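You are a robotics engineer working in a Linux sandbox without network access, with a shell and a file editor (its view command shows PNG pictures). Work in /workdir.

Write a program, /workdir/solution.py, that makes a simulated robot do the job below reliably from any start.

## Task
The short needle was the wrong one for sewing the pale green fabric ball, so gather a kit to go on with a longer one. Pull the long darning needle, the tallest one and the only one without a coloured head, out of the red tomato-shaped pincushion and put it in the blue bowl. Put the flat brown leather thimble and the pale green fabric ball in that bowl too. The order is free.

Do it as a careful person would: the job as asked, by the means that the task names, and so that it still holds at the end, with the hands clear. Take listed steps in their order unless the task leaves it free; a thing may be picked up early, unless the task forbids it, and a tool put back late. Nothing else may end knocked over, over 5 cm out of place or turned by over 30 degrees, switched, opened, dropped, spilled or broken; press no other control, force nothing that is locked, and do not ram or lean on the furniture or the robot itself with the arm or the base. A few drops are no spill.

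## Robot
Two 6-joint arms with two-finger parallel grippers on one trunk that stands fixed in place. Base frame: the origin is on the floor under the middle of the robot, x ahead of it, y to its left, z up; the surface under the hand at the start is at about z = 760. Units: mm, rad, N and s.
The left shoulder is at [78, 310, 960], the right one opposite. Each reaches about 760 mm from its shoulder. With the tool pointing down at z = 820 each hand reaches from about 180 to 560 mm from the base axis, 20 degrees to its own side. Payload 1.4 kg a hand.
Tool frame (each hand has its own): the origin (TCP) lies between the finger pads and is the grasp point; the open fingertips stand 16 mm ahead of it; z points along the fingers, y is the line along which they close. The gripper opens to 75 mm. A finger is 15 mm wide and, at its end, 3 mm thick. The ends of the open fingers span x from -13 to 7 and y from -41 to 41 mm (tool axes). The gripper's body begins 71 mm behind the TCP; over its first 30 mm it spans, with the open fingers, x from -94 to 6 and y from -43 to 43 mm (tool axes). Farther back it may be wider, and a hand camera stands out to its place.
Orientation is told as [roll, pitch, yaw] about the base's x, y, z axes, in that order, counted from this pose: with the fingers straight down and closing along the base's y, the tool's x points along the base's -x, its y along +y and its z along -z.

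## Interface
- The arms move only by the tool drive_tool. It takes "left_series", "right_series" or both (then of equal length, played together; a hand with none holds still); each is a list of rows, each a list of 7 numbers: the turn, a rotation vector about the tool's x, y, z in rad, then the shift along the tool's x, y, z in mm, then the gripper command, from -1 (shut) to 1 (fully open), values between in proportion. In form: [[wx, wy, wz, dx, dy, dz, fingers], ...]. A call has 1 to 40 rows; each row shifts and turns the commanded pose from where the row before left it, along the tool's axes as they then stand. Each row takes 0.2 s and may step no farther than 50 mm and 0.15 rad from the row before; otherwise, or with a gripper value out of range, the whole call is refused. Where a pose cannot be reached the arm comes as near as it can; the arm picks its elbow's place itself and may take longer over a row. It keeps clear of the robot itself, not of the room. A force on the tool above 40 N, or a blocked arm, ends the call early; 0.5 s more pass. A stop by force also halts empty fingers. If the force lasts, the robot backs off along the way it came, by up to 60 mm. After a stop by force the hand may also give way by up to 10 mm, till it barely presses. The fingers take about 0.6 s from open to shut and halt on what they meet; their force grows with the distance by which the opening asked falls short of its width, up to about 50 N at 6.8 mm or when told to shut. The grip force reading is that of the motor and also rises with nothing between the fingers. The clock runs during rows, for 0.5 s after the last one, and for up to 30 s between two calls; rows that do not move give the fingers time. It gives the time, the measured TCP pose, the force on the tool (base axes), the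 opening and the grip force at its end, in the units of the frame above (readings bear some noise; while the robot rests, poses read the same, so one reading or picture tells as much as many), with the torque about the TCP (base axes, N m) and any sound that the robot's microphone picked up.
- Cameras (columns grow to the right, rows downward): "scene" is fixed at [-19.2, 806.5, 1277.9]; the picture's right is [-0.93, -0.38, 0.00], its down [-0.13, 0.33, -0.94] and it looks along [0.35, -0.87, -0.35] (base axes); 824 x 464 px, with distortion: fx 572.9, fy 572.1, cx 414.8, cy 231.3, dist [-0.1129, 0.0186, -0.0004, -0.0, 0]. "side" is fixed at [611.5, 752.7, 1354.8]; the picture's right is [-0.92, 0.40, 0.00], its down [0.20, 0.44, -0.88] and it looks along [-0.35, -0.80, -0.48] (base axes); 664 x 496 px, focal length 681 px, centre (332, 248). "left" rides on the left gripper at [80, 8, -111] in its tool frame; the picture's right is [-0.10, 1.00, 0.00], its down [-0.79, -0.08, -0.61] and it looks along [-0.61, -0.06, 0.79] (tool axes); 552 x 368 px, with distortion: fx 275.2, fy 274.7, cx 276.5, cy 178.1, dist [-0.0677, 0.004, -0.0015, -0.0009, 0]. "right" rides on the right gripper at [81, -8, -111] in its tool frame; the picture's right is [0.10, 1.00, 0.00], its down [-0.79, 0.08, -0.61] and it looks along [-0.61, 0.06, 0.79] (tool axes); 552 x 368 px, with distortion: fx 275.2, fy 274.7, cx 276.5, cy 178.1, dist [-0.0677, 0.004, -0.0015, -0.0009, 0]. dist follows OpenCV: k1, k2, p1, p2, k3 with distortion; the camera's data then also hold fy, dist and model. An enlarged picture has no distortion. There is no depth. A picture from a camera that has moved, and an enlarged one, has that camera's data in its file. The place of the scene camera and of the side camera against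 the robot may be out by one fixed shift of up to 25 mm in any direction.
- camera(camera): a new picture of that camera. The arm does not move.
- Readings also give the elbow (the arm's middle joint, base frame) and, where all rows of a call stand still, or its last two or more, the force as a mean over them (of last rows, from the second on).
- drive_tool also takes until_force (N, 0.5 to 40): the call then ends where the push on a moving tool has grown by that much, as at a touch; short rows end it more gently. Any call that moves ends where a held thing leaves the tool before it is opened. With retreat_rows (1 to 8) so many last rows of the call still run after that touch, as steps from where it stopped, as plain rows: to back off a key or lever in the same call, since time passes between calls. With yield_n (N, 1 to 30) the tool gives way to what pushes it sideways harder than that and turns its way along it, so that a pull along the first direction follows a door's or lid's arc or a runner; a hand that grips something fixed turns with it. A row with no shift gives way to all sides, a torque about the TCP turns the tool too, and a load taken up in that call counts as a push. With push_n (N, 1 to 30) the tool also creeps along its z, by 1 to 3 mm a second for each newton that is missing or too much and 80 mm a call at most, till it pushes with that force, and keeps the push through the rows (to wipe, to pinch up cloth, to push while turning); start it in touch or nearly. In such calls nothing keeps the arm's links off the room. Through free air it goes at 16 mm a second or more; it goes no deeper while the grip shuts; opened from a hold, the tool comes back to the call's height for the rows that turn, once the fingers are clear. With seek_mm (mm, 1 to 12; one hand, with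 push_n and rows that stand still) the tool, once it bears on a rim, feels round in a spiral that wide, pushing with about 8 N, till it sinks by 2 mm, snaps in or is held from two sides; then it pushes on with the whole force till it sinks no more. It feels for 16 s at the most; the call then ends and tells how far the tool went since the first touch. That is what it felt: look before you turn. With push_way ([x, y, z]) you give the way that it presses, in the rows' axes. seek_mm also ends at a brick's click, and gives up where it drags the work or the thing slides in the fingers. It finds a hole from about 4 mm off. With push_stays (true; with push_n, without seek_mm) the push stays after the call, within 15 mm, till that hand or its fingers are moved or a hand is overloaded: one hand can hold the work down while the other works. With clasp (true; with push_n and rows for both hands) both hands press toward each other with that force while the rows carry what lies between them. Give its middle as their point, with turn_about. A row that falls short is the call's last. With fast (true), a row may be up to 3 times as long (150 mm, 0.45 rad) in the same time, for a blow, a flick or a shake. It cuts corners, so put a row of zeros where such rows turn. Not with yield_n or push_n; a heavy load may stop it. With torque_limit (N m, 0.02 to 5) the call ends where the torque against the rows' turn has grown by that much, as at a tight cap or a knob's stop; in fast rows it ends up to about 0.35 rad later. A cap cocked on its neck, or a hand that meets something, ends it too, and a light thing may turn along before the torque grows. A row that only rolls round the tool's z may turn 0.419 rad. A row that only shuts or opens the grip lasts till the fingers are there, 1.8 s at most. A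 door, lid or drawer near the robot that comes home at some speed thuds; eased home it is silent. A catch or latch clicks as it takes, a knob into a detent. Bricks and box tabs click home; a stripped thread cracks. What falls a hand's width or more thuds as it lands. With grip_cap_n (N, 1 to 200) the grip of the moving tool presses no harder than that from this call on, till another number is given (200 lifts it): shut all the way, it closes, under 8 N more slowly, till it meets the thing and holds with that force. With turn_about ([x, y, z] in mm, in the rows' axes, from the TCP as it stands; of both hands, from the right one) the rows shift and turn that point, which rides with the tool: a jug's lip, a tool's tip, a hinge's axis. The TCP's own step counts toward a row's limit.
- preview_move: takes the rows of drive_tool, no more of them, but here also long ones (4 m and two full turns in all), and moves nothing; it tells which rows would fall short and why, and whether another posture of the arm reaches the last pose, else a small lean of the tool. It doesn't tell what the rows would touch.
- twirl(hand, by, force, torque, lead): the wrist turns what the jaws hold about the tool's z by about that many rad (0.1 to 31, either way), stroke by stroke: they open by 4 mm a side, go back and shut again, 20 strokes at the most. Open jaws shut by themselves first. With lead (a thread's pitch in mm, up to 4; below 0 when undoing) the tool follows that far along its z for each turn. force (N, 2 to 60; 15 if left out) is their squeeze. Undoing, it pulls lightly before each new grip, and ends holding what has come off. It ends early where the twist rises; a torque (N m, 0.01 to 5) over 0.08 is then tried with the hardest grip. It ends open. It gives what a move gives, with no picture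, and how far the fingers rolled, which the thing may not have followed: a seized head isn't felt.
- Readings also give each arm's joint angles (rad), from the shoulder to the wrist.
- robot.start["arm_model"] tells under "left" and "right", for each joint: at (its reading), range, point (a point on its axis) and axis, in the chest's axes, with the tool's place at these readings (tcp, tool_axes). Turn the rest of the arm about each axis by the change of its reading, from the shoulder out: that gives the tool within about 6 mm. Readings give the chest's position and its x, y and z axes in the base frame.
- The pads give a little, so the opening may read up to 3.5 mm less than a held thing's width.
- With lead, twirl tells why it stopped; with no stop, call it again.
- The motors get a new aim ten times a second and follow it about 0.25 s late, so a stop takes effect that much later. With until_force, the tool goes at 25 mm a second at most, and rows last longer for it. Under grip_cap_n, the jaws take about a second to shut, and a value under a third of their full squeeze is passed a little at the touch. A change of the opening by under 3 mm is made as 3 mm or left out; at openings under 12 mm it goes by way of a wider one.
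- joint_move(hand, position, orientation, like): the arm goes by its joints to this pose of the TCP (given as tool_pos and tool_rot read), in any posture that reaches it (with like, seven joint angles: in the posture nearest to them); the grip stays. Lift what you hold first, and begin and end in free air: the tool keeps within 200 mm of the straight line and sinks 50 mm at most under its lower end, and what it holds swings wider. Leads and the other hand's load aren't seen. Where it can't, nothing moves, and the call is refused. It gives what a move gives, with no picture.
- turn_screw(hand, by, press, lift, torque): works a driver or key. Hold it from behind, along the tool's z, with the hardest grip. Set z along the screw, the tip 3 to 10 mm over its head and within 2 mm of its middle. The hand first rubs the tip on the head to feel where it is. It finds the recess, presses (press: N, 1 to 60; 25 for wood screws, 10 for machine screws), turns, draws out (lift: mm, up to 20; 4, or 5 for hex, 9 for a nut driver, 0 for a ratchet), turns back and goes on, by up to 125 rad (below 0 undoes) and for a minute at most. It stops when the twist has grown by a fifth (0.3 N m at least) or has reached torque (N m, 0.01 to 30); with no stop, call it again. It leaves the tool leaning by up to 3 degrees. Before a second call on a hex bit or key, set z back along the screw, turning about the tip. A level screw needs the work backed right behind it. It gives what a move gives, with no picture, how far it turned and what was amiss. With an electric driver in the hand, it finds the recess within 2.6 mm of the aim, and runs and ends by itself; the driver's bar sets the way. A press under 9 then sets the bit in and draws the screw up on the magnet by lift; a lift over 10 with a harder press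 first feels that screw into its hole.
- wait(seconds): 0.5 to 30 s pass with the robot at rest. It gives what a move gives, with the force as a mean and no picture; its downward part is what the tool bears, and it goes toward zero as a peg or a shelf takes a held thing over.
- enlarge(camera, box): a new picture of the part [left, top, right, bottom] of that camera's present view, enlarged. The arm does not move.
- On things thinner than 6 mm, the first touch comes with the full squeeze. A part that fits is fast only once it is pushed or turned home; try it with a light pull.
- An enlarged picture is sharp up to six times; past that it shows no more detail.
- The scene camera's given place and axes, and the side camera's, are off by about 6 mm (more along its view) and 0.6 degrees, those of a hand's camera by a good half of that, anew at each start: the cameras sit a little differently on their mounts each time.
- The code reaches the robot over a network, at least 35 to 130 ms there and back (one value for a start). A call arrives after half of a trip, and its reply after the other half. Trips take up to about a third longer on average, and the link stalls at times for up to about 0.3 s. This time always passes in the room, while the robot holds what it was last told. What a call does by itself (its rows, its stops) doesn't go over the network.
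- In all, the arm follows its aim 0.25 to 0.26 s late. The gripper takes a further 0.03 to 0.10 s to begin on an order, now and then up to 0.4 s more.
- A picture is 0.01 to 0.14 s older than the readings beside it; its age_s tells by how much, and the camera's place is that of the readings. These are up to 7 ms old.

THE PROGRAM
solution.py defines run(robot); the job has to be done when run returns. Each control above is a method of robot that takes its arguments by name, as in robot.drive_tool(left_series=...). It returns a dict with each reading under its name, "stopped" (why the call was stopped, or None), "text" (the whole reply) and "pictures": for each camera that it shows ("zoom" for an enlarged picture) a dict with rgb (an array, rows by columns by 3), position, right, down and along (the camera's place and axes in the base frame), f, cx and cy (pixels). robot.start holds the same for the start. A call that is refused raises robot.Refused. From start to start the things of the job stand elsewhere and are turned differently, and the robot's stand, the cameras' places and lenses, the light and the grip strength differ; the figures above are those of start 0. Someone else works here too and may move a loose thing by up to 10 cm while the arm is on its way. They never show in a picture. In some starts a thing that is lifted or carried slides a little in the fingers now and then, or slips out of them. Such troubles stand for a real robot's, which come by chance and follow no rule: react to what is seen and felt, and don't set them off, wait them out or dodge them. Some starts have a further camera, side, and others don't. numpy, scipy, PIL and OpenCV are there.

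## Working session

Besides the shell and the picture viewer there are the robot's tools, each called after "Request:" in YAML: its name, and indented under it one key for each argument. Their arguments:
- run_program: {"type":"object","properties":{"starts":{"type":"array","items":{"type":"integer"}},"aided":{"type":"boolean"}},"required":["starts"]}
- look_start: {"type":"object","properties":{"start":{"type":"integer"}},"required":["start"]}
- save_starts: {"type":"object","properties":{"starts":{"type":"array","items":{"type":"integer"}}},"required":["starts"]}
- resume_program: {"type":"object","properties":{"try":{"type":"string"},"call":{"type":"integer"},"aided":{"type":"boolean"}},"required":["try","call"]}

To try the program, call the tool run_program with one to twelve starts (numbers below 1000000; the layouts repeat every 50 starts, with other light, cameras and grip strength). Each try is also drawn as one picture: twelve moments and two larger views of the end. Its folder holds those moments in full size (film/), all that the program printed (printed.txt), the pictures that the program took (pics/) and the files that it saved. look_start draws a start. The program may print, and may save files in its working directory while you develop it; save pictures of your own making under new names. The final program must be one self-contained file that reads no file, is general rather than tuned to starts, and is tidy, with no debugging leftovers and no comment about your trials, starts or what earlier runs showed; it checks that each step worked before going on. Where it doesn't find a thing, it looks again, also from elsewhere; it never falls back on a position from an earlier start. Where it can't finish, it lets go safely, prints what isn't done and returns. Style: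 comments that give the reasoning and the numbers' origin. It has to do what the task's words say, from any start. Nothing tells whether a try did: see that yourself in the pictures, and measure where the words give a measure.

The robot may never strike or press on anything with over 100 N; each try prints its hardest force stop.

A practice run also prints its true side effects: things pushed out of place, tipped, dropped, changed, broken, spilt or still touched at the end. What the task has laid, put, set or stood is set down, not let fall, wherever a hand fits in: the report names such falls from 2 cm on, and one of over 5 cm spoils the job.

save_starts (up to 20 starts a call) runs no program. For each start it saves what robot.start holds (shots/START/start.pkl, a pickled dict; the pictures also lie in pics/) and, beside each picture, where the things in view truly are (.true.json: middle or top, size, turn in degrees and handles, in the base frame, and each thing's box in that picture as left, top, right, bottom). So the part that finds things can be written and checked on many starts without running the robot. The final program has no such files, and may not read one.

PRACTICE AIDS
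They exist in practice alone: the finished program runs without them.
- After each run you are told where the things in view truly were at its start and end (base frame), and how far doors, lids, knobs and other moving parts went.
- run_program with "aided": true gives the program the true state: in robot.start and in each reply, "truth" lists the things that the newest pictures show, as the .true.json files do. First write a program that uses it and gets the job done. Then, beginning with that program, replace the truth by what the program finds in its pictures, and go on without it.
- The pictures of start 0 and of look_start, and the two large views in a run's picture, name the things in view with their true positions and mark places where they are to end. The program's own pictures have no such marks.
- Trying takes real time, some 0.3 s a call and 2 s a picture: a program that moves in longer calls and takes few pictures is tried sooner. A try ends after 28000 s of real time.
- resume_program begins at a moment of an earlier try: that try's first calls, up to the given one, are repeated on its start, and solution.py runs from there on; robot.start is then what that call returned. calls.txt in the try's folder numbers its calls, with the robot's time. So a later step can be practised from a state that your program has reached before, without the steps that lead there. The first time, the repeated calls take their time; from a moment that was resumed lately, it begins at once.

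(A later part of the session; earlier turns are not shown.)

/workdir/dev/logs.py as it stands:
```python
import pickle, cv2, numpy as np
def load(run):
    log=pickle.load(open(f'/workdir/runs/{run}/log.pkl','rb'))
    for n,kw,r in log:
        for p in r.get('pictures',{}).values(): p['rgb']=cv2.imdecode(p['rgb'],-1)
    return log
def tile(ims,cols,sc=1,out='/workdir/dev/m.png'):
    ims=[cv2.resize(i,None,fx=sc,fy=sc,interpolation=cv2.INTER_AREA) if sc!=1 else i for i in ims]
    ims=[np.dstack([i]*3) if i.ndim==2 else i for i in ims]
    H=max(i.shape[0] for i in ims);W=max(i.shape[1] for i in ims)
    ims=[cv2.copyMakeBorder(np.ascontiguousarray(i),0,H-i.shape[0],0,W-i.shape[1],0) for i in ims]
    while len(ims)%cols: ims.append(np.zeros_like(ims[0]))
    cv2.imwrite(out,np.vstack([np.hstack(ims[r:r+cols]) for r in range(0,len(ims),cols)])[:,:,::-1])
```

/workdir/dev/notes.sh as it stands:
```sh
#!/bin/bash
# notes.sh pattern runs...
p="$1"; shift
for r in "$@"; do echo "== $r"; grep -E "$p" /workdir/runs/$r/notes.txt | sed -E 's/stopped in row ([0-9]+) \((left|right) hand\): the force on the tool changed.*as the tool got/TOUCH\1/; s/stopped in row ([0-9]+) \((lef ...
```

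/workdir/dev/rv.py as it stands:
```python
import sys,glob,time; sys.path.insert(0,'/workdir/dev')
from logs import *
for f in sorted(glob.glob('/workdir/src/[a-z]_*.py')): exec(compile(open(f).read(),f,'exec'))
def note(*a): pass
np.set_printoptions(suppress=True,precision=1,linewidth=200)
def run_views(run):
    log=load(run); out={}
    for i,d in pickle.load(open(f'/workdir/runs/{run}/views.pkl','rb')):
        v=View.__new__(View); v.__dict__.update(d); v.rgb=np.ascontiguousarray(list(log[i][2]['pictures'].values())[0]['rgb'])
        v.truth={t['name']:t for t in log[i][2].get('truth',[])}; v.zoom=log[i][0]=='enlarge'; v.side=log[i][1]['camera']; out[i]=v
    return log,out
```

Request:
run_program:
  starts: [16,25]
  aided: true

```text
start 16: the program ran to its end; ended at 603 s after 226 calls; force stops 0; side effects: none; picture: runs/026_start16/film.png
truly, at the start (base frame, mm): long darning needle middle [533.0, 169.0, 811.0], turned -124.0 degrees; scrap bowl middle [443.0, 0.0, 782.0], turned 88.0 degrees; leather thimble middle [369.0, -204.0, 766.0], turned 172.0 degrees; fabric ball middle [380.0, -130.0, 775.0], turned -90.0 degrees; pot of finished beads middle [630.0, 465.0, 790.0], turned 10.0 degrees; finished fabric bead middle [630.0, 465.0, 777.0], turned -90.0 degrees; finished fabric bead middle [630.0, 493.0, 777.0], turned -90.0 degrees; finished fabric bead middle [655.0, 451.0, 777.0], turned -90.0 degrees; finished fabric bead middle [655.0, 479.0, 777.0], turned -90.0 degrees; bail of the pot of finished beads middle [680.0, 474.0, 822.0], turned to -0.0 degrees (shut 0.0, open 165.0); pincushion middle [520.0, 150.0, 782.0], turned 90.0 degrees
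truly, at the end (base frame, mm): long darning needle middle [533.0, 169.0, 811.0], turned -124.0 degrees; scrap bowl middle [443.0, 0.0, 782.0], turned 88.0 degrees; leather thimble middle [353.0, -228.0, 766.0], turned 168.0 degrees; fabric ball middle [380.0, -130.0, 775.0], turned -90.0 degrees; sewing box lid middle [692.0, -281.0, 813.0], turned to -0.0 degrees (shut 0.0, open 93.0); sewing box middle [692.0, -281.0, 785.0], turned -91.0 degrees; stray fabric scrap middle [684.0, -9.0, 766.0], its own corners [[678.0, 5.0, 766.0], [677.0, -17.0, 766.0], [689.0, -18.0, 766.0], [690.0, -7.0, 766.0]], 100% lying open; pincushion middle [520.0, 150.0, 782.0], turned 90.0 degrees; pot of finished beads middle [630.0, 465.0, 790.0], turned 10.0 degrees; finished fabric bead middle [630.0, 465.0, 777.0], turned -90.0 degrees; fabric scrap middle [730.0, -76.0, 766.0], its own corners [[727.0, -71.0, 766.0], [725.0, -81.0, 766.0], [732.0, -84.0, 766.0], [735.0, -70.0, 767.0]], 100% lying open; finished fabric bead middle [630.0, 493.0, 777.0], turned -90.0 degrees; fabric scrap middle [745.0, -74.0, 766.0], its own corners [[736.0, -69.0, 767.0], [734.0, -78.0, 766.0], [753.0, -79.0, 766.0], [759.0, -70.0, 766.0]], 100% lying open; finished fabric bead middle [655.0, 451.0, 777.0], turned -90.0 degrees; fabric scrap middle [749.0, -66.0, 766.0], its own corners [[740.0, -61.0, 766.0], [737.0, -71.0, 766.0], [760.0, -72.0, 766.0], [760.0, -60.0, 766.0]], 100% lying open; finished fabric bead middle [655.0, 479.0, 777.0], turned -90.0 degrees
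truly, parts that move: bail of the pot of finished beads turns from 0 (shut) to 165 (open) degrees: -0 at the start, -0 to -0 on the way, -0 at the end; sewing box lid turns from 0 (shut) to 93 (open) degrees: -0 at the start, -0 to -0 on the way, -0 at the end
20 19 12 20 0 ((19.00 16.30 [ 2.2 -0.8  0.1]) (18.70 -1.00 2) (18.70 -0.60 1) (18.70 -0.20 1) (18.70 -0.70 1))
0 1 12 20 0 ((19.40 16.50 [ 0.3 -1.7 -0.3]) (19.00 -1.40 1) (18.90 -0.90 1) (18.90 -0.50 1) (18.90 -0.90 1))
0 1 4 20 0 ((18.90 16.50 [-0.3 -0.5  0.1]) (18.90 -0.30 1) (18.90 0.20 1) (18.90 -0.30 1) (18.90 0.20 1))
35 34 12 20 0 ((18.70 16.90 [ 5.7  0.3 -0.2]) (18.40 -1.20 2) (18.40 -0.70 2) (18.40 -1.20 2) (18.40 -0.70 2))
20 19 4 8 0 ((20.70 7.30 [ 0.3 -0.5 -0.1]) (20.70 -0.20 1) (20.70 0.00 1) (20.70 -0.30 1) (20.70 0.00 1))
20 18 12 8 0 ((21.90 5.80 [ 1.6 -0.4  0.2]) (0.00 -21.60 0) (0.00 -21.70 0) (0.00 -21.70 0) (0.00 -21.70 0))
20 19 12 200 0 ((16.20 59.10 [ 2.  -0.5  0.2]) (16.20 -0.40 2) (16.20 -1.00 1) (16.20 -0.60 1) (16.20 -1.20 1))
10 9 12 20 0 ((19.00 16.40 [ 1.1 -0.8  0.1]) (18.70 -0.90 1) (18.70 -0.40 1) (18.70 -0.90 1) (18.70 -0.40 1))
20 19 4 200 0 ((16.30 59.00 [-0.1 -0.2  0. ]) (16.30 -0.10 1) (16.30 -0.60 1) (16.30 0.00 1) (16.30 -0.40 1))
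20 19 4 20 0 ((18.90 17.20 [ 0.8 -0.2 -0.2]) (18.50 -1.20 3) (18.50 -0.70 3) (18.50 -1.10 3) (18.50 -1.50 3))

start 25: the program ran to its end; ended at 612 s after 228 calls; force stops 0; side effects: none; picture: runs/026_start25/film.png
truly, at the start (base frame, mm): scrap bowl middle [393.0, 75.0, 782.0], turned 71.0 degrees; leather thimble middle [416.0, -75.0, 766.0], turned -173.0 degrees; fabric ball middle [380.0, -130.0, 775.0], turned -90.0 degrees; finished fabric bead middle [605.0, 451.0, 777.0], turned -90.0 degrees; finished fabric bead middle [605.0, 479.0, 777.0], turned -90.0 degrees; pincushion middle [520.0, 150.0, 782.0], turned 90.0 degrees; pot of finished beads middle [630.0, 465.0, 790.0], turned 10.0 degrees; finished fabric bead middle [630.0, 465.0, 777.0], turned -90.0 degrees; finished fabric bead middle [630.0, 436.0, 777.0], turned -90.0 degrees; finished fabric bead middle [630.0, 493.0, 777.0], turned -90.0 degrees
truly, at the end (base frame, mm): long darning needle middle [533.0, 169.0, 811.0], turned -124.0 degrees; scrap bowl middle [393.0, 75.0, 782.0], turned 71.0 degrees; leather thimble middle [411.0, -84.0, 766.0], turned -169.0 degrees; fabric ball middle [380.0, -130.0, 775.0], turned -90.0 degrees; threaded needle middle [379.0, -138.0, 781.0], turned 83.0 degrees; glass-headed pin middle [502.0, 140.0, 804.0], turned 30.0 degrees; small thread reel middle [602.0, -246.0, 785.0], turned -90.0 degrees; glass-headed pin middle [498.0, 159.0, 802.0], turned -21.0 degrees; pincushion middle [520.0, 150.0, 782.0], turned 90.0 degrees; glass-headed pin middle [514.0, 169.0, 804.0], turned -73.0 degrees; stray fabric scrap middle [684.0, -9.0, 766.0], its own corners [[678.0, 5.0, 766.0], [677.0, -17.0, 766.0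], [689.0, -18.0, 766.0], [690.0, -7.0, 766.0]], 100% lying open; small thread reel middle [614.0, -312.0, 785.0], turned -40.0 degrees; sewing box lid middle [691.0, -281.0, 813.0], turned to -0.0 degrees (shut 0.0, open 93.0); fabric scrap middle [745.0, -74.0, 766.0], its own corners [[736.0, -69.0, 767.0], [734.0, -78.0, 766.0], [753.0, -79.0, 766.0], [759.0, -70.0, 766.0]], 100% lying open; fabric scrap middle [749.0, -66.0, 766.0], its own corners [[740.0, -61.0, 766.0], [737.0, -71.0, 766.0], [760.0, -72.0, 766.0], [760.0, -61.0, 766.0]], 100% lying open; sewing box middle [692.0, -281.0, 785.0], turned -91.0 degrees
truly, parts that move: sewing box lid turns from 0 (shut) to 93 (open) degrees: -0 at the start, -0 to -0 on the way, -0 at the end
20 19 12 20 0 ((18.90 16.30 [ 2.4  0.8 -0.2]) (18.90 -1.30 3) (18.90 -1.00 2) (18.90 -0.90 2) (18.50 -0.40 2))
0 1 12 20 0 ((19.60 16.40 [-0.4 -2.4 -0.3]) (18.90 -0.60 2) (18.90 -1.50 2) (18.90 -0.80 2) (18.90 -1.00 2))
0 1 4 20 0 ((18.90 16.50 [-0.1 -1.4 -0.2]) (18.90 0.00 2) (18.90 -0.90 2) (18.90 -0.60 2) (18.90 -0.20 2))
35 30 12 20 0 ((18.50 16.60 [ 3.6  1.8 -0.1]) (18.50 -1.10 2) (18.50 -0.70 2) (18.50 -1.40 2) (18.50 -1.30 2))
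20 19 4 8 0 ((20.60 6.20 [ 0.4 -0.3  0. ]) (20.60 -0.70 1) (20.60 -0.80 1) (20.60 -0.40 1) (20.60 -1.00 1))
20 19 12 8 0 ((21.70 5.10 [1.7 1.  0. ]) (19.60 -2.20 1) (19.60 -2.10 2) (19.60 -1.80 2) (19.60 -2.30 2))
20 19 12 200 0 ((16.40 56.00 [ 1.4 -0.1 -0.2]) (16.40 -1.30 2) (16.40 -1.10 2) (16.40 -0.60 2) (16.40 -1.40 1))
10 9 12 20 0 ((18.90 16.60 [ 1.5 -0.1 -0.3]) (18.50 -1.70 1) (18.50 -1.10 1) (18.50 -1.30 1) (18.50 -0.70 1))
20 19 4 200 0 ((16.40 55.90 [0.9 0.4 0.2]) (16.40 -0.70 2) (16.40 -0.50 2) (16.40 -0.50 2) (16.40 0.20 1))
20 19 4 20 0 ((18.90 16.10 [ 0.4  0.1 -0.2]) (18.50 -0.90 2) (18.50 -0.40 2) (18.50 -0.40 2) (18.50 0.10 1))
```

```bash
cd /workdir && python3 - <<'EOF'
import sys; sys.path.insert(0,'dev')
from rv import *
log=pickle.load(open('runs/024_start21/log.pkl','rb')); last=None
for i,(n,k,r) in enumerate(log):
    t=[t for t in r.get('truth',[]) if t['name']=='sewing box']; th=[t for t in r.get('truth',[]) if 'leather' in t['name']]
    if t and (last is None or t[0]['centre']!=last):
        last=t[0]['centre']; print(i,n,t[0]['centre'],t[0]['size'],r.get('right_tool_pos'),r.get('right_tool_rot') and np.degrees(r['right_tool_rot']),r.get('right_grip_width'),th and th[0]['centre'])
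names={}
for n,k,r in log[:30]:
    for t in r.get('truth',[]):
        c=t.get('centre') or t.get('top')
        if c and c[0]<720 and 'scrap' not in t['name'] and 'bead' not in t['name'] and 'pin' not in t['name']: names[t['name'],tuple(c)]=(t.get('size'),t.get('yaw'))
for k,v in names.items(): print(k,v)
EOF
dev/notes.sh 'touch t|grip t|sight t' 024_start21 | sed -n '14,44p'
```

```text
0 start [692.0, -331.0, 785.0] [169.0, 270.0, 43.0] [333.1, -211.4, 995.3] [ 0.6 -0.4  0. ] 75.1 [450.0, -314.0, 766.0]
198 drive_tool [712.0, -331.0, 785.0] [169.0, 270.0, 43.0] [538.2, -327.9, 793.6] [ -1.8 -11.3 -83.2] 45.9 [521.0, -320.0, 764.0]
199 drive_tool [713.0, -331.0, 785.0] [169.0, 270.0, 43.0] [534.9, -327.2, 787.5] [ -2.2 -11.2 -83.2] 45.9 [521.0, -320.0, 764.0]
('long darning needle', (533.0, 119.0, 811.0)) ([60.0, 1.0, 1.0], -124.0)
('leather thimble', (450.0, -314.0, 766.0)) ([46.0, 25.0, 12.0], 61.0)
('fabric ball', (380.0, -180.0, 775.0)) ([34.0, 36.0, 30.0], -90.0)
('sewing box lid', (691.0, -331.0, 813.0)) (None, None)
('sewing box', (692.0, -331.0, 785.0)) ([169.0, 270.0, 43.0], -91.0)
('small thread reel', (667.0, -462.0, 898.0)) ([27.0, 26.0, 34.0], -90.0)
('threaded needle', (379.0, -188.0, 781.0)) ([44.0, 1.0, 1.0], 83.0)
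('small thread reel', (670.0, -560.0, 898.0)) ([27.0, 26.0, 34.0], -10.0)
('small thread reel', (602.0, -296.0, 785.0)) ([27.0, 26.0, 34.0], -90.0)
('small thread reel', (614.0, -362.0, 785.0)) ([27.0, 26.0, 34.0], -40.0)
('leather thimble', (462.0, -318.0, 772.0)) ([46.0, 25.0, 12.0], 63.0)
('leather thimble', (459.0, -318.0, 837.0)) ([46.0, 25.0, 12.0], 63.0)
('leather thimble', (457.0, -318.0, 861.0)) ([46.0, 25.0, 12.0], 63.0)
('leather thimble', (470.0, -325.0, 766.0)) ([46.0, 25.0, 12.0], 64.0)
[152] sight thimble (([ 493.5 -341.6  766. ] 0.93 70.22 True))
[156] sight thimble (([ 491.4 -343.8  766. ] 0.57 250.95 True))
[163] touch thimble [ 1.6 -0.4 -2.7]
[164] grip thimble 8.50 51.40 [ 1.3 -0.3  0.2]
[169] sight thimble (([ 514.1 -338.   766. ] 0.91 76.97 True))
[173] sight thimble (([ 510.5 -341.2  766. ] 0.62 254.93 True))
[179] touch thimble [-0.3 -0.4 -0.1]
[180] grip thimble 8.10 51.20 [-0.4 -0.2  0. ]
[185] sight thimble (([ 535.7 -335.7  766. ] 0.64 96.29 True))
[189] sight thimble (([ 533.2 -329.5  766. ] 0.61 94.06 False))
[194] sight thimble (([ 532.7 -331.1  766. ] 0.76 92.39 True))
[202] touch thimble [ 2.1 -0.3  2. ]
[203] grip thimble 0.00 36.20 [10.7 -0.4  5.7]
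[208] sight thimble (([ 546.5 -334.4  766. ] 0.82 101.73 True))
[212] sight thimble (([ 543.9 -328.2  766. ] 0.75 94.40 True))
[220] touch thimble [-0.3  0.7 17.7]
[225] sight thimble (([ 543.3 -317.3  766. ] 0.46 94.92 True))
[234] touch thimble [-0.2  0.2 -1.8]
[235] grip thimble 0.00 29.70 [-0.9 -0.2 -1.9]
[240] sight thimble (([ 538.9 -332.6  766. ] 0.77 102.14 True))
[244] sight thimble (([ 541.2 -316.7  766. ] 0.41 96.84 False))
[249] sight thimble (([ 542.1 -315.4  766. ] 0.50 95.03 True))
[260] touch thimble [-1.8 -1.2 -5.3]
[261] grip thimble 0.00 27.40 [ 3.  -0.8 -1. ]
[266] sight thimble (([ 541.5 -332.9  766. ] 0.82 101.98 True))
[270] sight thimble (([ 542.8 -322.5  766. ] 0.57 95.44 True))
[277] touch thimble [-2.7  1.   2.2]
[278] grip thimble 0.00 5.00 [-0.4  0.9 -1.8]
[374] sight thimble (([ 547.5 -335.   766. ] 0.85 103.48 True))
[378] sight thimble (([ 543.2 -326.4  766. ] 0.70 95.61 False))
[383] sight thimble (([ 542.6 -328.4  766. ] 0.66 94.76 True))
```

```bash
cd /workdir && ls && wc -l src/*.py && cat dev/build.sh && cat src/a_head.py src/e_arm.py
```

```text
dev
pics
runs
shots
solution.py
src
start0
  115 src/a_head.py
  176 src/b_view.py
  241 src/c_find.py
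  114 src/d_needle.py
  150 src/e_arm.py
  113 src/f_plan.py
  387 src/g_job.py
 1296 total
#!/bin/bash
# build.sh dev|final
cd /workdir
if [ "$1" = final ]; then cat src/[a-z]_*.py | grep -v '^ *note(' > solution.py; else cat src/[a-z]_*.py dev/tail.py > solution.py; fi
python3 -c "import ast;ast.parse(open('solution.py').read())" && wc -l solution.py
"""Put the darning needle, the leather thimble and the fabric ball into the blue bowl.

The arms' readings are degrees off and the cameras sit loosely, so each hand first
calibrates itself from its own pictures, and every thing is measured again from close by
just before the hand goes for it. All lengths are in mm, in the base frame unless told.
"""
from collections import namedtuple
from itertools import combinations, cycle, product

import cv2
import numpy as np
from scipy.ndimage import correlate1d, map_coordinates
from scipy.optimize import least_squares, minimize
from scipy.spatial.transform import Rotation

UP = np.array([0.0, 0.0, 1.0])
TABLE = 760.0                   # height of the table, from the robot's description
CLOTH = TABLE + 5               # top of the quilt and its mat, where nearly all texture is
WORK_AREA = (190, 720), (-480, 480)     # x and y range of the table that the hands can serve

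# Measured sizes of the things.
BOWL_RADIUS, BOWL_DEPTH = 61.0, 43.0
BOWL_SECTION = (24, 34, 44, 52, 58), (6.5, 11, 19, 30, BOWL_DEPTH)     # inside: radius, height
BALL_RADIUS = 15.5
CUSHION_RADIUS, CUSHION_HEIGHT = 33.0, 44.0
THIMBLE_LENGTH, THIMBLE_WIDTH, THIMBLE_HEIGHT = 46.0, 25.0, 12.0
NEEDLE_LENGTH, NEEDLE_TOP = 60.0, TABLE + 80        # its top as it stands in the pincushion
# What the hand keeps clear of: a radius, and the top over the thing's middle (pins included).
BULK = {"ball": (17, 16), "thimble": (17, 7), "pincushion": (36, 39), "needle": (0, 0)}

# A finger is a wedge. Its end lies 16 ahead of the TCP and is 11 wide; the edge on the
# camera's side runs straight back, the other one flares out by 0.85 per mm.
TIP_Z, TIP_X, FLARE = 16.0, 5.5, 0.85
FULL_OPENING = 75.0

# How each thing is taken: the opening (about 10 to spare on each side), the point of the tool
# frame that goes to the thing's middle, and the widths that mean a good hold.
Grip = namedtuple("Grip", "opening hold widths")
GRIPS = {"needle": Grip(18.0, np.array([0.0, 0.0, 5.0]), (-1, 3)),
         "thimble": Grip(46.0, np.array([-1.0, 0.0, 10.0]), (12, 31)),
         "ball": Grip(54.0, np.array([-4.0, 0.0, 3.0]), (18, 37))}
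SQUEEZE = 20            # N; ample for things of a few grams, and easy on leather and cloth
NEEDLE_OVERLAP = 8.0    # of its top beyond the middle of the pads; the fingers then clear the pins
PULL = 70.0             # frees the needle (20 in the cushion) and lifts its point over the pins
TRAVEL = TABLE + 115    # an empty hand at this height clears all things, the needle too (80)
CARRY = 75.0            # lifts a thing over the bowl's rim (43), though the arm may sag by 15
HEIGHT_DOUBT = 18.0     # of the hand's height as the pictures give it: 5 % of their distance
LET_GO = 14.0           # how far the fingers open to release a thing


class Trouble(Exception):
    """A step did not work; the message says which."""


class Missing(Trouble):
    """A search from all sides has not found a thing."""


# ------------------------------------------------------------------------------ geometry

def unit(v):
    return v / np.linalg.norm(v, axis=-1, keepdims=True)


def turn(rotation_vector):
    return Rotation.from_rotvec(rotation_vector).as_matrix()


def turn_between(start, end):
    """Rotation vector, in base axes, that takes one attitude to another."""
    return Rotation.from_matrix(end @ np.swapaxes(start, -1, -2)).as_rotvec()


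def from_angles(roll_pitch_yaw):
    """Tool axes (as columns) for an orientation told the robot's way."""
    return Rotation.from_euler("xyz", roll_pitch_yaw).as_matrix() @ np.diag([-1.0, 1.0, -1.0])


def attitude(heading, tilt, roll=0.0):
    """Tool axes facing `heading`, the fingers swung forward from plumb by `tilt` (degrees)."""
    return from_angles(np.radians(np.stack(np.broadcast_arrays(roll, -tilt, heading), axis=-1)))


def compass(heading):
    angle = np.radians(heading)
    return np.stack([np.cos(angle), np.sin(angle), 0 * angle], axis=-1)


def bearing(v):
    return np.degrees(np.arctan2(v[1], v[0]))


def askew(a, b):
    """Angle between two lines with these headings."""
    return np.abs((a - b + 90) % 180 - 90)


def apart(a, b):
    """Horizontal distance."""
    return np.linalg.norm((np.asarray(a) - b)[..., :2], axis=-1)


def at_height(point, z):
    return np.array([point[0], point[1], z])


def finger_points(opening, side, backs=(0, 12, 24, 36, 48, 60, 75)):
    """Points on the edges of one finger in the tool frame, `backs` mm behind its end."""
    points = []
    for back in backs:
        thickness = np.interp(back, [0, 25, 75], [3, 7, 27])
        for x in np.linspace(TIP_X, -TIP_X - FLARE * back, 3):
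            points += [(x, side * (opening / 2 + t), TIP_Z - back) for t in (0, thickness)]
    return np.array(points)


# ------------------------------------------------------------------------------ the arms

class Arm:
    """One arm, spoken to in calibrated poses: `p` is its TCP and `R` its tool axes."""
    JOINTS = [0, 1, 3, 4, 5, 6]     # of the seven angles told, the third never moves

    def __init__(self, robot, side):
        self.robot, self.side = robot, side
        self.outward = 1 if side == "left" else -1
        self.skew, self.lift = np.eye(3), 0.0       # the readings' error, till it is measured
        self.calibrated = self.parked = False
        self.read(robot.start)
        self.aim, self.opening = self.reading, FULL_OPENING

        self.first_picture = picture = robot.start["pictures"][side]
        axes = np.array([picture["right"], picture["down"], picture["along"]]).T
        self.camera_place = self.R.T @ (picture["position"] - self.p)
        self.camera_axes = self.R.T @ Rotation.from_matrix(axes).as_matrix()

        model, chest = robot.start["arm_model"][side], np.array(robot.start["chest position"])
        self.zero, self.ranges, self.pivots, self.joint_axes = (
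            np.array(model[key])[self.JOINTS] for key in ("at", "range", "point", "axis"))
        self.pivots = self.pivots + chest
        self.home = np.array(model["tcp"]) + chest, Rotation.from_matrix(np.array(model["tool_axes"]).T).as_matrix()

    def read(self, reply):
        self.reading = np.array(reply[f"{self.side}_tool_pos"]), from_angles(reply[f"{self.side}_tool_rot"])
        self.width = reply[f"{self.side}_grip_width"]
        note("~", setattr(self, "squeeze", reply[f"{self.side}_grasp_force"]))

    @property
    def p(self):
        return self.reading[0] + self.lift * UP

    @property
    def R(self):
        return self.skew @ self.reading[1]

    def facing(self, point):
        """Heading from the shoulder to a point."""
        return bearing(point - self.pivots[0])

    def reaches(self, places, attitudes, spare):
        """Which of these poses the arm reaches with so many mm to spare (damped least squares)."""
        places = places - self.lift * UP + spare * unit((places - self.pivots[0]) * [1, 1, 0])
        attitudes = self.skew.T @ attitudes
        low, high = (self.ranges + [0.06, -0.06]).T
        angles = np.tile(self.zero, (len(places), 1))
        for _ in range(25):
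            rotation, offset, axes, pivots = np.tile(np.eye(3), (len(places), 1, 1)), 0.0, [], []
            for axis, pivot, angle in zip(unit(self.joint_axes), self.pivots, (angles - self.zero).T):
                axes.append(rotation @ axis)
                pivots.append(rotation @ pivot + offset)
                rotation = rotation @ turn(angle[:, None] * axis)
                offset = pivots[-1] - rotation @ pivot
            tcp, axes = rotation @ self.home[0] + offset, np.array(axes)
            # A radian counts as 200 mm, about the hand's length.
            error = np.hstack([places - tcp, 200 * turn_between(rotation @ self.home[1], attitudes)])
            slopes = np.concatenate([np.cross(axes, tcp - pivots), 200 * axes], axis=2).transpose(1, 0, 2)
            step = np.linalg.solve(slopes @ slopes.transpose(0, 2, 1) + 25 * np.eye(6),
                                   slopes @ error[..., None])[..., 0]
            angles = np.clip(angles + step / np.maximum(1, np.abs(step).max(axis=1, keepdims=True) / 0.5), low, high)
        return np.linalg.norm(error, axis=1) < 1

    def play(self, rows, **options):
        """Run rows, with the fingers as last set. Returns why the call was stopped, if it was."""
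        fingers = 2 * self.opening / FULL_OPENING - 1
        series = [[*map(float, row), fingers] for row in rows]
        reply = self.robot.drive_tool(**{f"{self.side}_series": series}, **options)
        self.read(reply)
        self.parked = False
        # After a stop or a shortfall the robot goes on from about where the tool is.
        if reply["stopped"] or any("out of reach" in key for key in reply):
            self.aim = self.reading
        return reply["stopped"]

    def drive(self, shift, rotation=np.zeros(3), speed=120.0):
        """Shift and turn the commanded pose, easing in and out: a sudden end sets the hand swaying."""
        seconds = max(np.linalg.norm(shift) / speed, np.linalg.norm(rotation) / 0.4)
        count = int(np.clip(np.ceil(seconds / 0.2) + 1, 2, 40))
        (place, axes), rows = self.aim, []
        for share in np.diff(-np.cos(np.linspace(0, np.pi, count + 1))) / 2:
            rows.append(np.r_[axes.T @ rotation, axes.T @ shift] * share)
            axes = turn(rotation * share) @ axes
        self.aim = place + shift, axes
        return self.play(rows)

    def move(self, place, axes=None, speed=120.0):
        """Go straight to a pose; friction leaves the tool a few mm short of it."""
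        rotation = np.zeros(3) if axes is None else turn_between(self.aim[1], self.skew.T @ axes)
        return self.drive(place - self.lift * UP - self.aim[0], rotation, speed)

    def creep(self, place, tolerance):
        """Go to a place exactly, by asking again for what the readings show to be missing."""
        for _ in range(4):
            if np.linalg.norm(place - self.p) < tolerance:
                break
            stopped = self.drive(place - self.p, speed=30)
            if stopped:
                return stopped
        return None

    def touch_down(self, lowest):
        """Sink till the fingers stand on something, or the TCP is at this height; rest there lightly.

        A stop on force would often come in free air, as joint friction swings the reading by
        10 N. But the arm gives by 3 mm per N, so a touch shows in the tool's staying behind:
        by more than the friction's lag (up to 10 mm), and by most of the last step.
        """
        while self.p[2] > lowest:
            before = self.p[2]
            stopped = self.drive(-8 * UP, speed=20)
            note("step", before - self.p[2], self.reading[0][2] - self.aim[0][2])
            if stopped:
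                return stopped
            if self.reading[0][2] - self.aim[0][2] > 13 and before - self.p[2] < 4:
                break
        return self.drive((self.reading[0][2] - 4 - self.aim[0][2]) * UP, speed=40)

    def grip(self, opening, force=SQUEEZE):
        self.opening = opening
        return self.play(np.zeros((4, 6)), grip_cap_n=force)

    def rest(self):
        """Let the hand come to rest; its sway blurs the camera's place but hardly shows in the readings."""
        self.read(self.robot.wait(seconds=0.5))

    def look(self):
        self.rest()
        return View(self.robot.camera(camera=self.side)["pictures"][self.side], self)

    def look_closely(self, middle, half_width):
        """An enlarged picture that takes in `half_width` mm to each side of a point."""
        self.rest()
        whole = View(self.first_picture, self)
        size = np.array(whole.rgb.shape[1::-1])
        half = size / 2 * np.clip(2 * half_width * whole.scale(middle) / size[0], 0.2, 0.95)
        centre = np.clip(whole.pixels(middle), half, size - half)
        box = np.r_[centre - half, centre + half].round().astype(int).tolist()
        return View(self.robot.enlarge(camera=self.side, box=box)["pictures"]["zoom"], self)

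    def recalibrate(self, views, doubt_degrees, doubt_height):
        """Correct the views, and with them the arm's idea of its readings' error; returns whether it could."""
        correction = adjust_views(views, doubt_degrees, doubt_height)
        if correction:
            self.skew, self.lift = correction[0] @ self.skew, self.lift + correction[1]
        note("skew", self.side, correction is not None, np.degrees(turn_between(np.eye(3), self.skew)), self.lift)
        return correction is not None
```

```bash
cd /workdir && cat src/g_job.py
```

```text
# ------------------------------------------------------------------------------ the job

# Places to look from, for the left hand (the right one mirrors them): x, y, z, heading, tilt.
# The survey's three face the quilt alike and lie well apart, as the calibration needs.
SURVEY = (300, 170, 1000, -10, 10), (380, 150, 970, -10, 25), (350, 40, 980, -20, 20)
SEARCH = ((240, 190, 950, -10, 0), (260, 30, 950, -35, 0), (320, 320, 950, 0, 10),
          (430, 240, 930, 0, 25), (430, 60, 930, -25, 30))
PARK = 270, 400, 990, 0, 0
CLEARLY = 0.3           # a finder's score for a thing seen from close by; look-alikes stay below
ATTEMPTS = 6

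Load = namedtuple("Load", "arm name outline")       # a held thing; the outline is in the tool frame


def best_sightings(name, views):
    """Different places where the views show a thing, the best agreed first."""
    seen = [list(FINDERS[name](view)) for view in views]

    def agreement(sighting):
        return sighting.score * (1 + sighting.whole) + sum(
            max((s.score for s in others if apart(s.place, sighting.place) < 20), default=0) for others in seen)

    return distinct(sum(seen, []), agreement)


def needle_shows(arm, outline, asides=(0,)):
    """Whether the needle stands out from the fingertips, at one of these distances from their middle."""
    needle = arm.p + outline @ arm.R.T
    root, point = needle[np.abs(outline[:, 0] - TIP_X - 3).argmin()], needle[-1]
    view = arm.look_closely((root + point) / 2, 45)
    roots = root + np.outer(asides, arm.R[:, 1])
    clearness = [find_shaft(view, start, start + 0.7 * (point - root), arm.R[:, 1], play=3)[0] for start in roots]
    note("in hand", clearness)
    return max(clearness) > 0.5


class Job:
    def __init__(self, robot):
        self.arms = [Arm(robot, side) for side in ("left", "right")]
        self.things = {}            # the latest sighting of each thing, by name
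        self.load = None
        self.needle_drawn = False   # set once the needle has been seen in the fingers
        # One camera hardly tells how far off the needle is, so each miss is followed by
        # a try deeper or shallower; the pads take an error of about 10 either way.
        self.needle_depths = cycle((0, 9, -9))

    # -------------------------------------------------------------------------- getting about

    def check(self, stopped):
        """To be called on the result of each move: is the load still there, and did the move end well?"""
        if self.load:
            arm, name, outline = self.load
            held = GRIPS[name].widths[0] < arm.width < GRIPS[name].widths[1]
            # The fingers read shut on the needle. But a move stops where a load leaves, so look then.
            if not held or (name == "needle" and stopped and not needle_shows(arm, outline)):
                self.load = None
                self.things[name] = Sighting(at_height(arm.p, TABLE + BULK[name][1]), 0.0)
                raise Trouble(f"the {name} is not in the fingers")
        if stopped:
            raise Trouble(stopped)

    def travel(self, arm, place, axes):
        """Move above the things, first straight up if the hand is down among them."""
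        if arm.p[2] < TRAVEL - 15:
            self.check(arm.move(at_height(arm.p, TRAVEL)))
        if not self.load:
            arm.opening = FULL_OPENING
        self.check(arm.move(place, axes))

    def visit(self, arm, x, y, z, heading, tilt):
        self.travel(arm, np.array([x, y * arm.outward, z]), attitude(heading * arm.outward, tilt))

    def park(self, arm):
        if not arm.parked:
            self.visit(arm, *PARK)
            arm.parked = True

    def take_turn(self, arm):
        """Make way for this arm, and calibrate it if it has not worked yet."""
        for other in self.arms:
            if other is not arm:
                self.park(other)
        if not arm.calibrated:
            self.calibrate(arm)

    def look_from(self, arm, outlooks):
        views = []
        for outlook in outlooks:
            self.visit(arm, *outlook)
            views.append(arm.look())
        return views

    def calibrate(self, arm):
        """Measure the errors of the camera's mount and of the readings, and note what is in view."""
        views = self.look_from(arm, SURVEY)
        offset = find_camera_offset(views)
        if offset is not None:
            arm.camera_place = arm.camera_place + offset
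            for view in views:
                view.eye = view.eye + view.tool @ offset
        arm.recalibrate(views, doubt_degrees=4, doubt_height=8)
        note("offset", offset)
        arm.calibrated = True
        for name in FINDERS:
            found = best_sightings(name, views)
            note("survey", name, [(s.place, s.score) for s in found[:3]])
            if found and found[0].score > 0.5 and name not in self.things:
                self.things[name] = found[0]

    def handiest(self, *places):
        """The loaded arm, or else the one with the shorter way to the farthest of these places."""
        if self.load:
            return self.load.arm
        return min(self.arms, key=lambda arm: max(apart(place, arm.pivots[0]) for place in places))

    # -------------------------------------------------------------------------- finding

    def sight(self, arm, name, near):
        """Take a picture from where the hand is, and note the thing if it shows clearly near a place."""
        found = [s for s in best_sightings(name, [arm.look()]) if apart(s.place, near) < 140]
        note("sight", name, [(s.place, s.score, s.heading, s.whole) for s in found[:3]])
        found = next((s for s in found if s.score > CLEARLY), None)
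        if found:
            self.things[name] = found
        return found

    def inspect(self, arm, name, place):
        """Look at a place from close above, and again if the thing lies off to one side."""
        for _ in range(3):
            pose = plan_look(arm, place)
            if pose is None:
                return None
            self.take_turn(arm)
            self.travel(arm, *pose)
            thing = self.sight(arm, name, place)
            if thing is None or (thing.whole and apart(thing.place, place) < 35):
                break
            place = thing.place
        return thing

    def leads(self, name):
        """Places worth a close look: where the thing was last, then what wider searches show."""
        if name in self.things:
            yield self.things[name].place
        for outlooks, arm in product((SURVEY, SEARCH), [self.load.arm] if self.load else self.arms[::-1]):
            self.take_turn(arm)
            yield from (s.place for s in best_sightings(name, self.look_from(arm, outlooks))[:2])

    def locate(self, name):
        """Find a thing; returns the arm that is to deal with it, now above it."""
        for place in self.leads(name):
            arm = self.handiest(place, self.things["bowl"].place) if "bowl" in self.things else self.handiest(place)
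            if self.inspect(arm, name, place):
                return arm
        raise Missing(f"the {name} is nowhere to be seen")

    def others(self, *names):
        return {name: thing for name, thing in self.things.items() if name not in names}

    def in_bowl(self, arm, name):
        """Look into the bowl for a thing."""
        if not self.inspect(arm, "bowl", self.things["bowl"].place):
            arm = self.locate("bowl")
        bowl = self.things["bowl"].place
        if name == "needle":
            floor = at_height(bowl, TABLE + BOWL_SECTION[1][0] + 1)
            found = find_lying_needle(arm.look_closely(floor, 75), floor, 40)
        else:
            found = find_in_bowl(arm.look(), bowl, name)
        if found:
            self.things[name] = found
        return found is not None

    # -------------------------------------------------------------------------- taking

    def aim_at(self, arm, name):
        """Bring the hand over a thing on the table, turned to take it; returns the place to go down to."""
        for _ in range(4):
            thing = self.things[name]
            pose = plan_pick(arm, name, thing, self.others(name))
            if pose is None:
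                raise Trouble(f"the {name} is out of reach")
            place, axes = pose
            self.travel(arm, at_height(place, TRAVEL), axes)
            self.check(arm.move(place + CARRY * UP, speed=60))
            # Seen with the hand already turned, most of the readings' error drops out of the aim.
            seen = self.sight(arm, name, thing.place)
            if seen is None:
                raise Trouble(f"the {name} is no longer where it was")
            if seen.whole and apart(seen.place, thing.place) < 15 and askew(seen.heading, thing.heading) < 15:
                return place + seen.place - thing.place
        raise Trouble(f"the pictures disagree on where the {name} lies")

    def pick_up(self, arm, name):
        """Take a thing off the table."""
        for _ in range(3):
            place = self.aim_at(arm, name)
            arm.opening = GRIPS[name].opening
            self.check(arm.move(place + 35 * UP, speed=50) or arm.creep(place + HEIGHT_DOUBT * UP, 2.5)
                       or arm.touch_down(place[2] - HEIGHT_DOUBT))
            note("touch", name, arm.p - place)
            # The table gives a truer height than the pictures. A wrong height has also put the
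            # aim out, by three quarters as much, so after a large correction aim again.
            error = np.clip(place[2] - arm.p[2], -HEIGHT_DOUBT, HEIGHT_DOUBT)
            arm.lift += error
            if abs(error) < 7:
                break
        else:
            raise Trouble(f"the fingers did not get down beside the {name}")
        arm.grip(0.0)
        note("grip", name, arm.width, arm.squeeze, arm.p - place)
        self.load = Load(arm, name, (outline_of(name, self.things.pop(name)) - place) @ arm.R)
        self.check(arm.move(arm.p + CARRY * UP, speed=50))

    def measure_needle(self, arm):
        """The standing needle's top and direction, from enlarged pictures taken 50 mm apart."""
        cushion = self.things["pincushion"].place
        heading = arm.facing(cushion)
        middle, views = at_height(cushion, TRAVEL + 10) - 20 * compass(heading), []
        for aside in (50, 0, -50):
            self.travel(arm, middle + aside * compass(heading + 90), attitude(heading, 30))
            views.append(arm.look_closely(cushion + 30 * UP, 70))
        levelled = arm.recalibrate(views, doubt_degrees=2, doubt_height=6)
        needle = find_standing_needle(views, cushion)
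        if needle is None:
            raise Trouble("the pictures show no needle in the pincushion")
        top, up = needle
        note("needle", top, up)
        # All distances are as wrong as the steps between the pictures, by up to 8 %.
        # The needle's height over the cloth is the better yardstick, unless it has been moved.
        scale = (NEEDLE_TOP - CLOTH) / (top[2] - CLOTH)
        if levelled and abs(scale - 1) < 0.12:
            top = views[1].eye + scale * (top - views[1].eye)
            arm.lift += NEEDLE_TOP - top[2]
            top = at_height(top, NEEDLE_TOP)
        note("scaled", top, arm.lift)
        return top, up

    def pull_needle(self, arm):
        """Take the needle by its top and draw it out along its own line."""
        top, up = self.measure_needle(arm)
        pose = plan_needle_grip(arm, top, up, self.others("pincushion"))
        if pose is None:
            raise Trouble("the needle is out of reach")
        place, axes = pose
        self.travel(arm, place + 55 * up, axes)
        arm.opening = GRIPS["needle"].opening
        self.check(arm.move(place + 28 * up, speed=30))
        # One more look, now from the side and with the hand turned as it will grip.
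        view = arm.look_closely(top - 5 * up, 45)
        clearness, end = find_shaft(view, top - 28 * up, top - 4 * up, view.axes[:, 0], play=10)
        note("shaft", clearness, (end - top) @ axes, "tilt", np.degrees(np.arccos(-axes[2, 2])), bearing(axes[:, 2]))
        if clearness < 0.5 or np.linalg.norm(end - top) > 14:
            raise Trouble("the needle is no longer where it was")
        end = end + next(self.needle_depths) * unit(end - view.eye)
        place = place + end - top
        self.check(arm.drive(place + 8 * up - arm.p, speed=30) or arm.creep(place, 1.2))
        note("at needle", (arm.p - place) @ axes)
        arm.grip(0.0)
        note("squeeze", arm.squeeze)
        outline = (end - np.linspace(0, NEEDLE_LENGTH, 7)[:, None] * up - arm.p) @ arm.R * [1, 0, 1]
        stopped = arm.drive((PULL + 10) * up, speed=25)         # 10 go into turning the friction round
        if stopped or not needle_shows(arm, outline):
            arm.grip(GRIPS["needle"].opening)
            raise Trouble(stopped or "the needle did not come with the fingers")
        self.load, self.needle_drawn = Load(arm, "needle", outline), True
        note("pulled", (arm.p - place - PULL * up) @ axes, arm.squeeze)

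    def take(self, name):
        if name != "needle":
            self.pick_up(self.locate(name), name)
        elif self.needle_drawn:
            raise Missing("the needle has fallen, and is too thin to be pinched off the table")
        else:
            self.pull_needle(self.locate("pincushion"))

    # -------------------------------------------------------------------------- putting

    def bring_over(self, middle):
        """Carry the load to just above the rim's height over a place; returns the pose to go down to."""
        arm, _, outline = self.load
        pose = plan_set_down(arm, outline, middle, self.things)
        if pose is None:
            return None
        place, axes = pose
        lowest = (np.vstack([outline, hand_points(arm.width)]) @ axes[2]).min()
        hover = at_height(place, TABLE + CARRY - lowest)
        if arm.p[2] > hover[2] + 20:        # from over the pincushion: clear its pins first
            self.check(arm.move(at_height(hover, arm.p[2]), axes, speed=80))
        self.check(arm.move(hover, axes, speed=80))
        return place

    def lower(self, place):
        """Go down to where the load is about to land."""
        arm = self.load.arm
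        self.check(arm.move(place + 30 * UP, speed=40) or arm.drive(place + 12 * UP - arm.p, speed=30))

    def release(self, place):
        """Set the load down without pressing, which would tip the bowl; open a little and draw back."""
        arm, name, outline = self.load
        self.check(arm.drive(place + UP - arm.p, speed=20))
        note("down", name, arm.p - place, "middle z", (arm.p + arm.R @ outline.mean(axis=0))[2], arm.width, arm.squeeze)
        self.load = None
        self.things[name] = Sighting(at_height(arm.p + arm.R @ outline.mean(axis=0), TABLE + BULK[name][1]), 0.0)
        arm.grip(arm.width + LET_GO)
        # The needle sinks into the soft pads and may stay in one; a light pinch frees it.
        for _ in range(3):
            if name != "needle" or not needle_shows(arm, outline, (-LET_GO / 2, LET_GO / 2)):
                break
            arm.grip(0.0, force=5)
            arm.grip(LET_GO)
        self.check(arm.move(place + CARRY * UP, speed=50))

    def lay_aside(self):
        """Lay the load on free table, as near the middle as may be, where both hands reach."""
        spots = np.array([(x, y, TABLE) for y in sorted(range(-240, 241, 30), key=abs) for x in (420, 380)], float)
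        for spot in spots[relief(self.things, spots, 60) == TABLE]:
            place = self.bring_over(spot)
            if place is not None:
                self.lower(place)
                return self.release(place)
        raise Trouble("there is no free place within reach")

    def put_in_bowl(self):
        """Carry the load to the bowl, following that if it has been moved, and set it down in it."""
        arm, name, _ = self.load
        for _ in range(4):
            bowl = self.things["bowl"]
            place = self.bring_over(bowl.place)
            if place is None:
                self.lay_aside()
                raise Trouble(f"the {arm.side} hand does not reach the bowl")
            seen = self.sight(arm, "bowl", bowl.place)
            if seen is None:
                self.locate("bowl")
            elif apart(seen.place, bowl.place) < 20:
                place = place + seen.place - bowl.place
                note("set down", name, place - seen.place, "axes z", arm.R[:, 2], "x", arm.R[:, 0])
                self.lower(place)
                if bowl_shows(arm.look(), seen.place):
                    return self.release(place)
                self.check(arm.move(place + CARRY * UP, speed=50))
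        raise Trouble("the bowl does not stay in its place")

    # -------------------------------------------------------------------------- the whole

    def try_to_bring(self, name):
        """Go on with one thing from wherever it is now, till it is seen in the bowl."""
        if not self.load:
            if "bowl" not in self.things:
                self.locate("bowl")
            bowl = self.things["bowl"].place
            near = name in self.things and apart(self.things[name].place, bowl) < 2 * BOWL_RADIUS
            if near and self.in_bowl(self.handiest(bowl), name):
                return
            self.take(name)
        arm = self.load.arm
        self.put_in_bowl()
        if not self.in_bowl(arm, name):
            raise Trouble("it does not show in the bowl")

    def bring(self, name):
        """Get one thing into the bowl, starting over after each mishap; returns whether it is there."""
        searches = 0
        for attempt in range(ATTEMPTS):
            try:
                self.try_to_bring(name)
                return True
            except Trouble as trouble:
                print(f"{name}, attempt {attempt + 1}: {trouble}")
                note("TROUBLE", name, trouble)
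                searches += isinstance(trouble, Missing)
                if searches == 2:
                    break
        if self.load:
            self.lay_aside()
        return False


def run(robot):
    job = Job(robot)
    job.take_turn(job.arms[0])
    missing = [name for name in ("needle", "thimble", "ball") if not job.bring(name)]
    for arm in job.arms:
        job.park(arm)
    print(f"Not in the bowl: {', '.join(missing)}." if missing else "All three things are in the bowl.")
```

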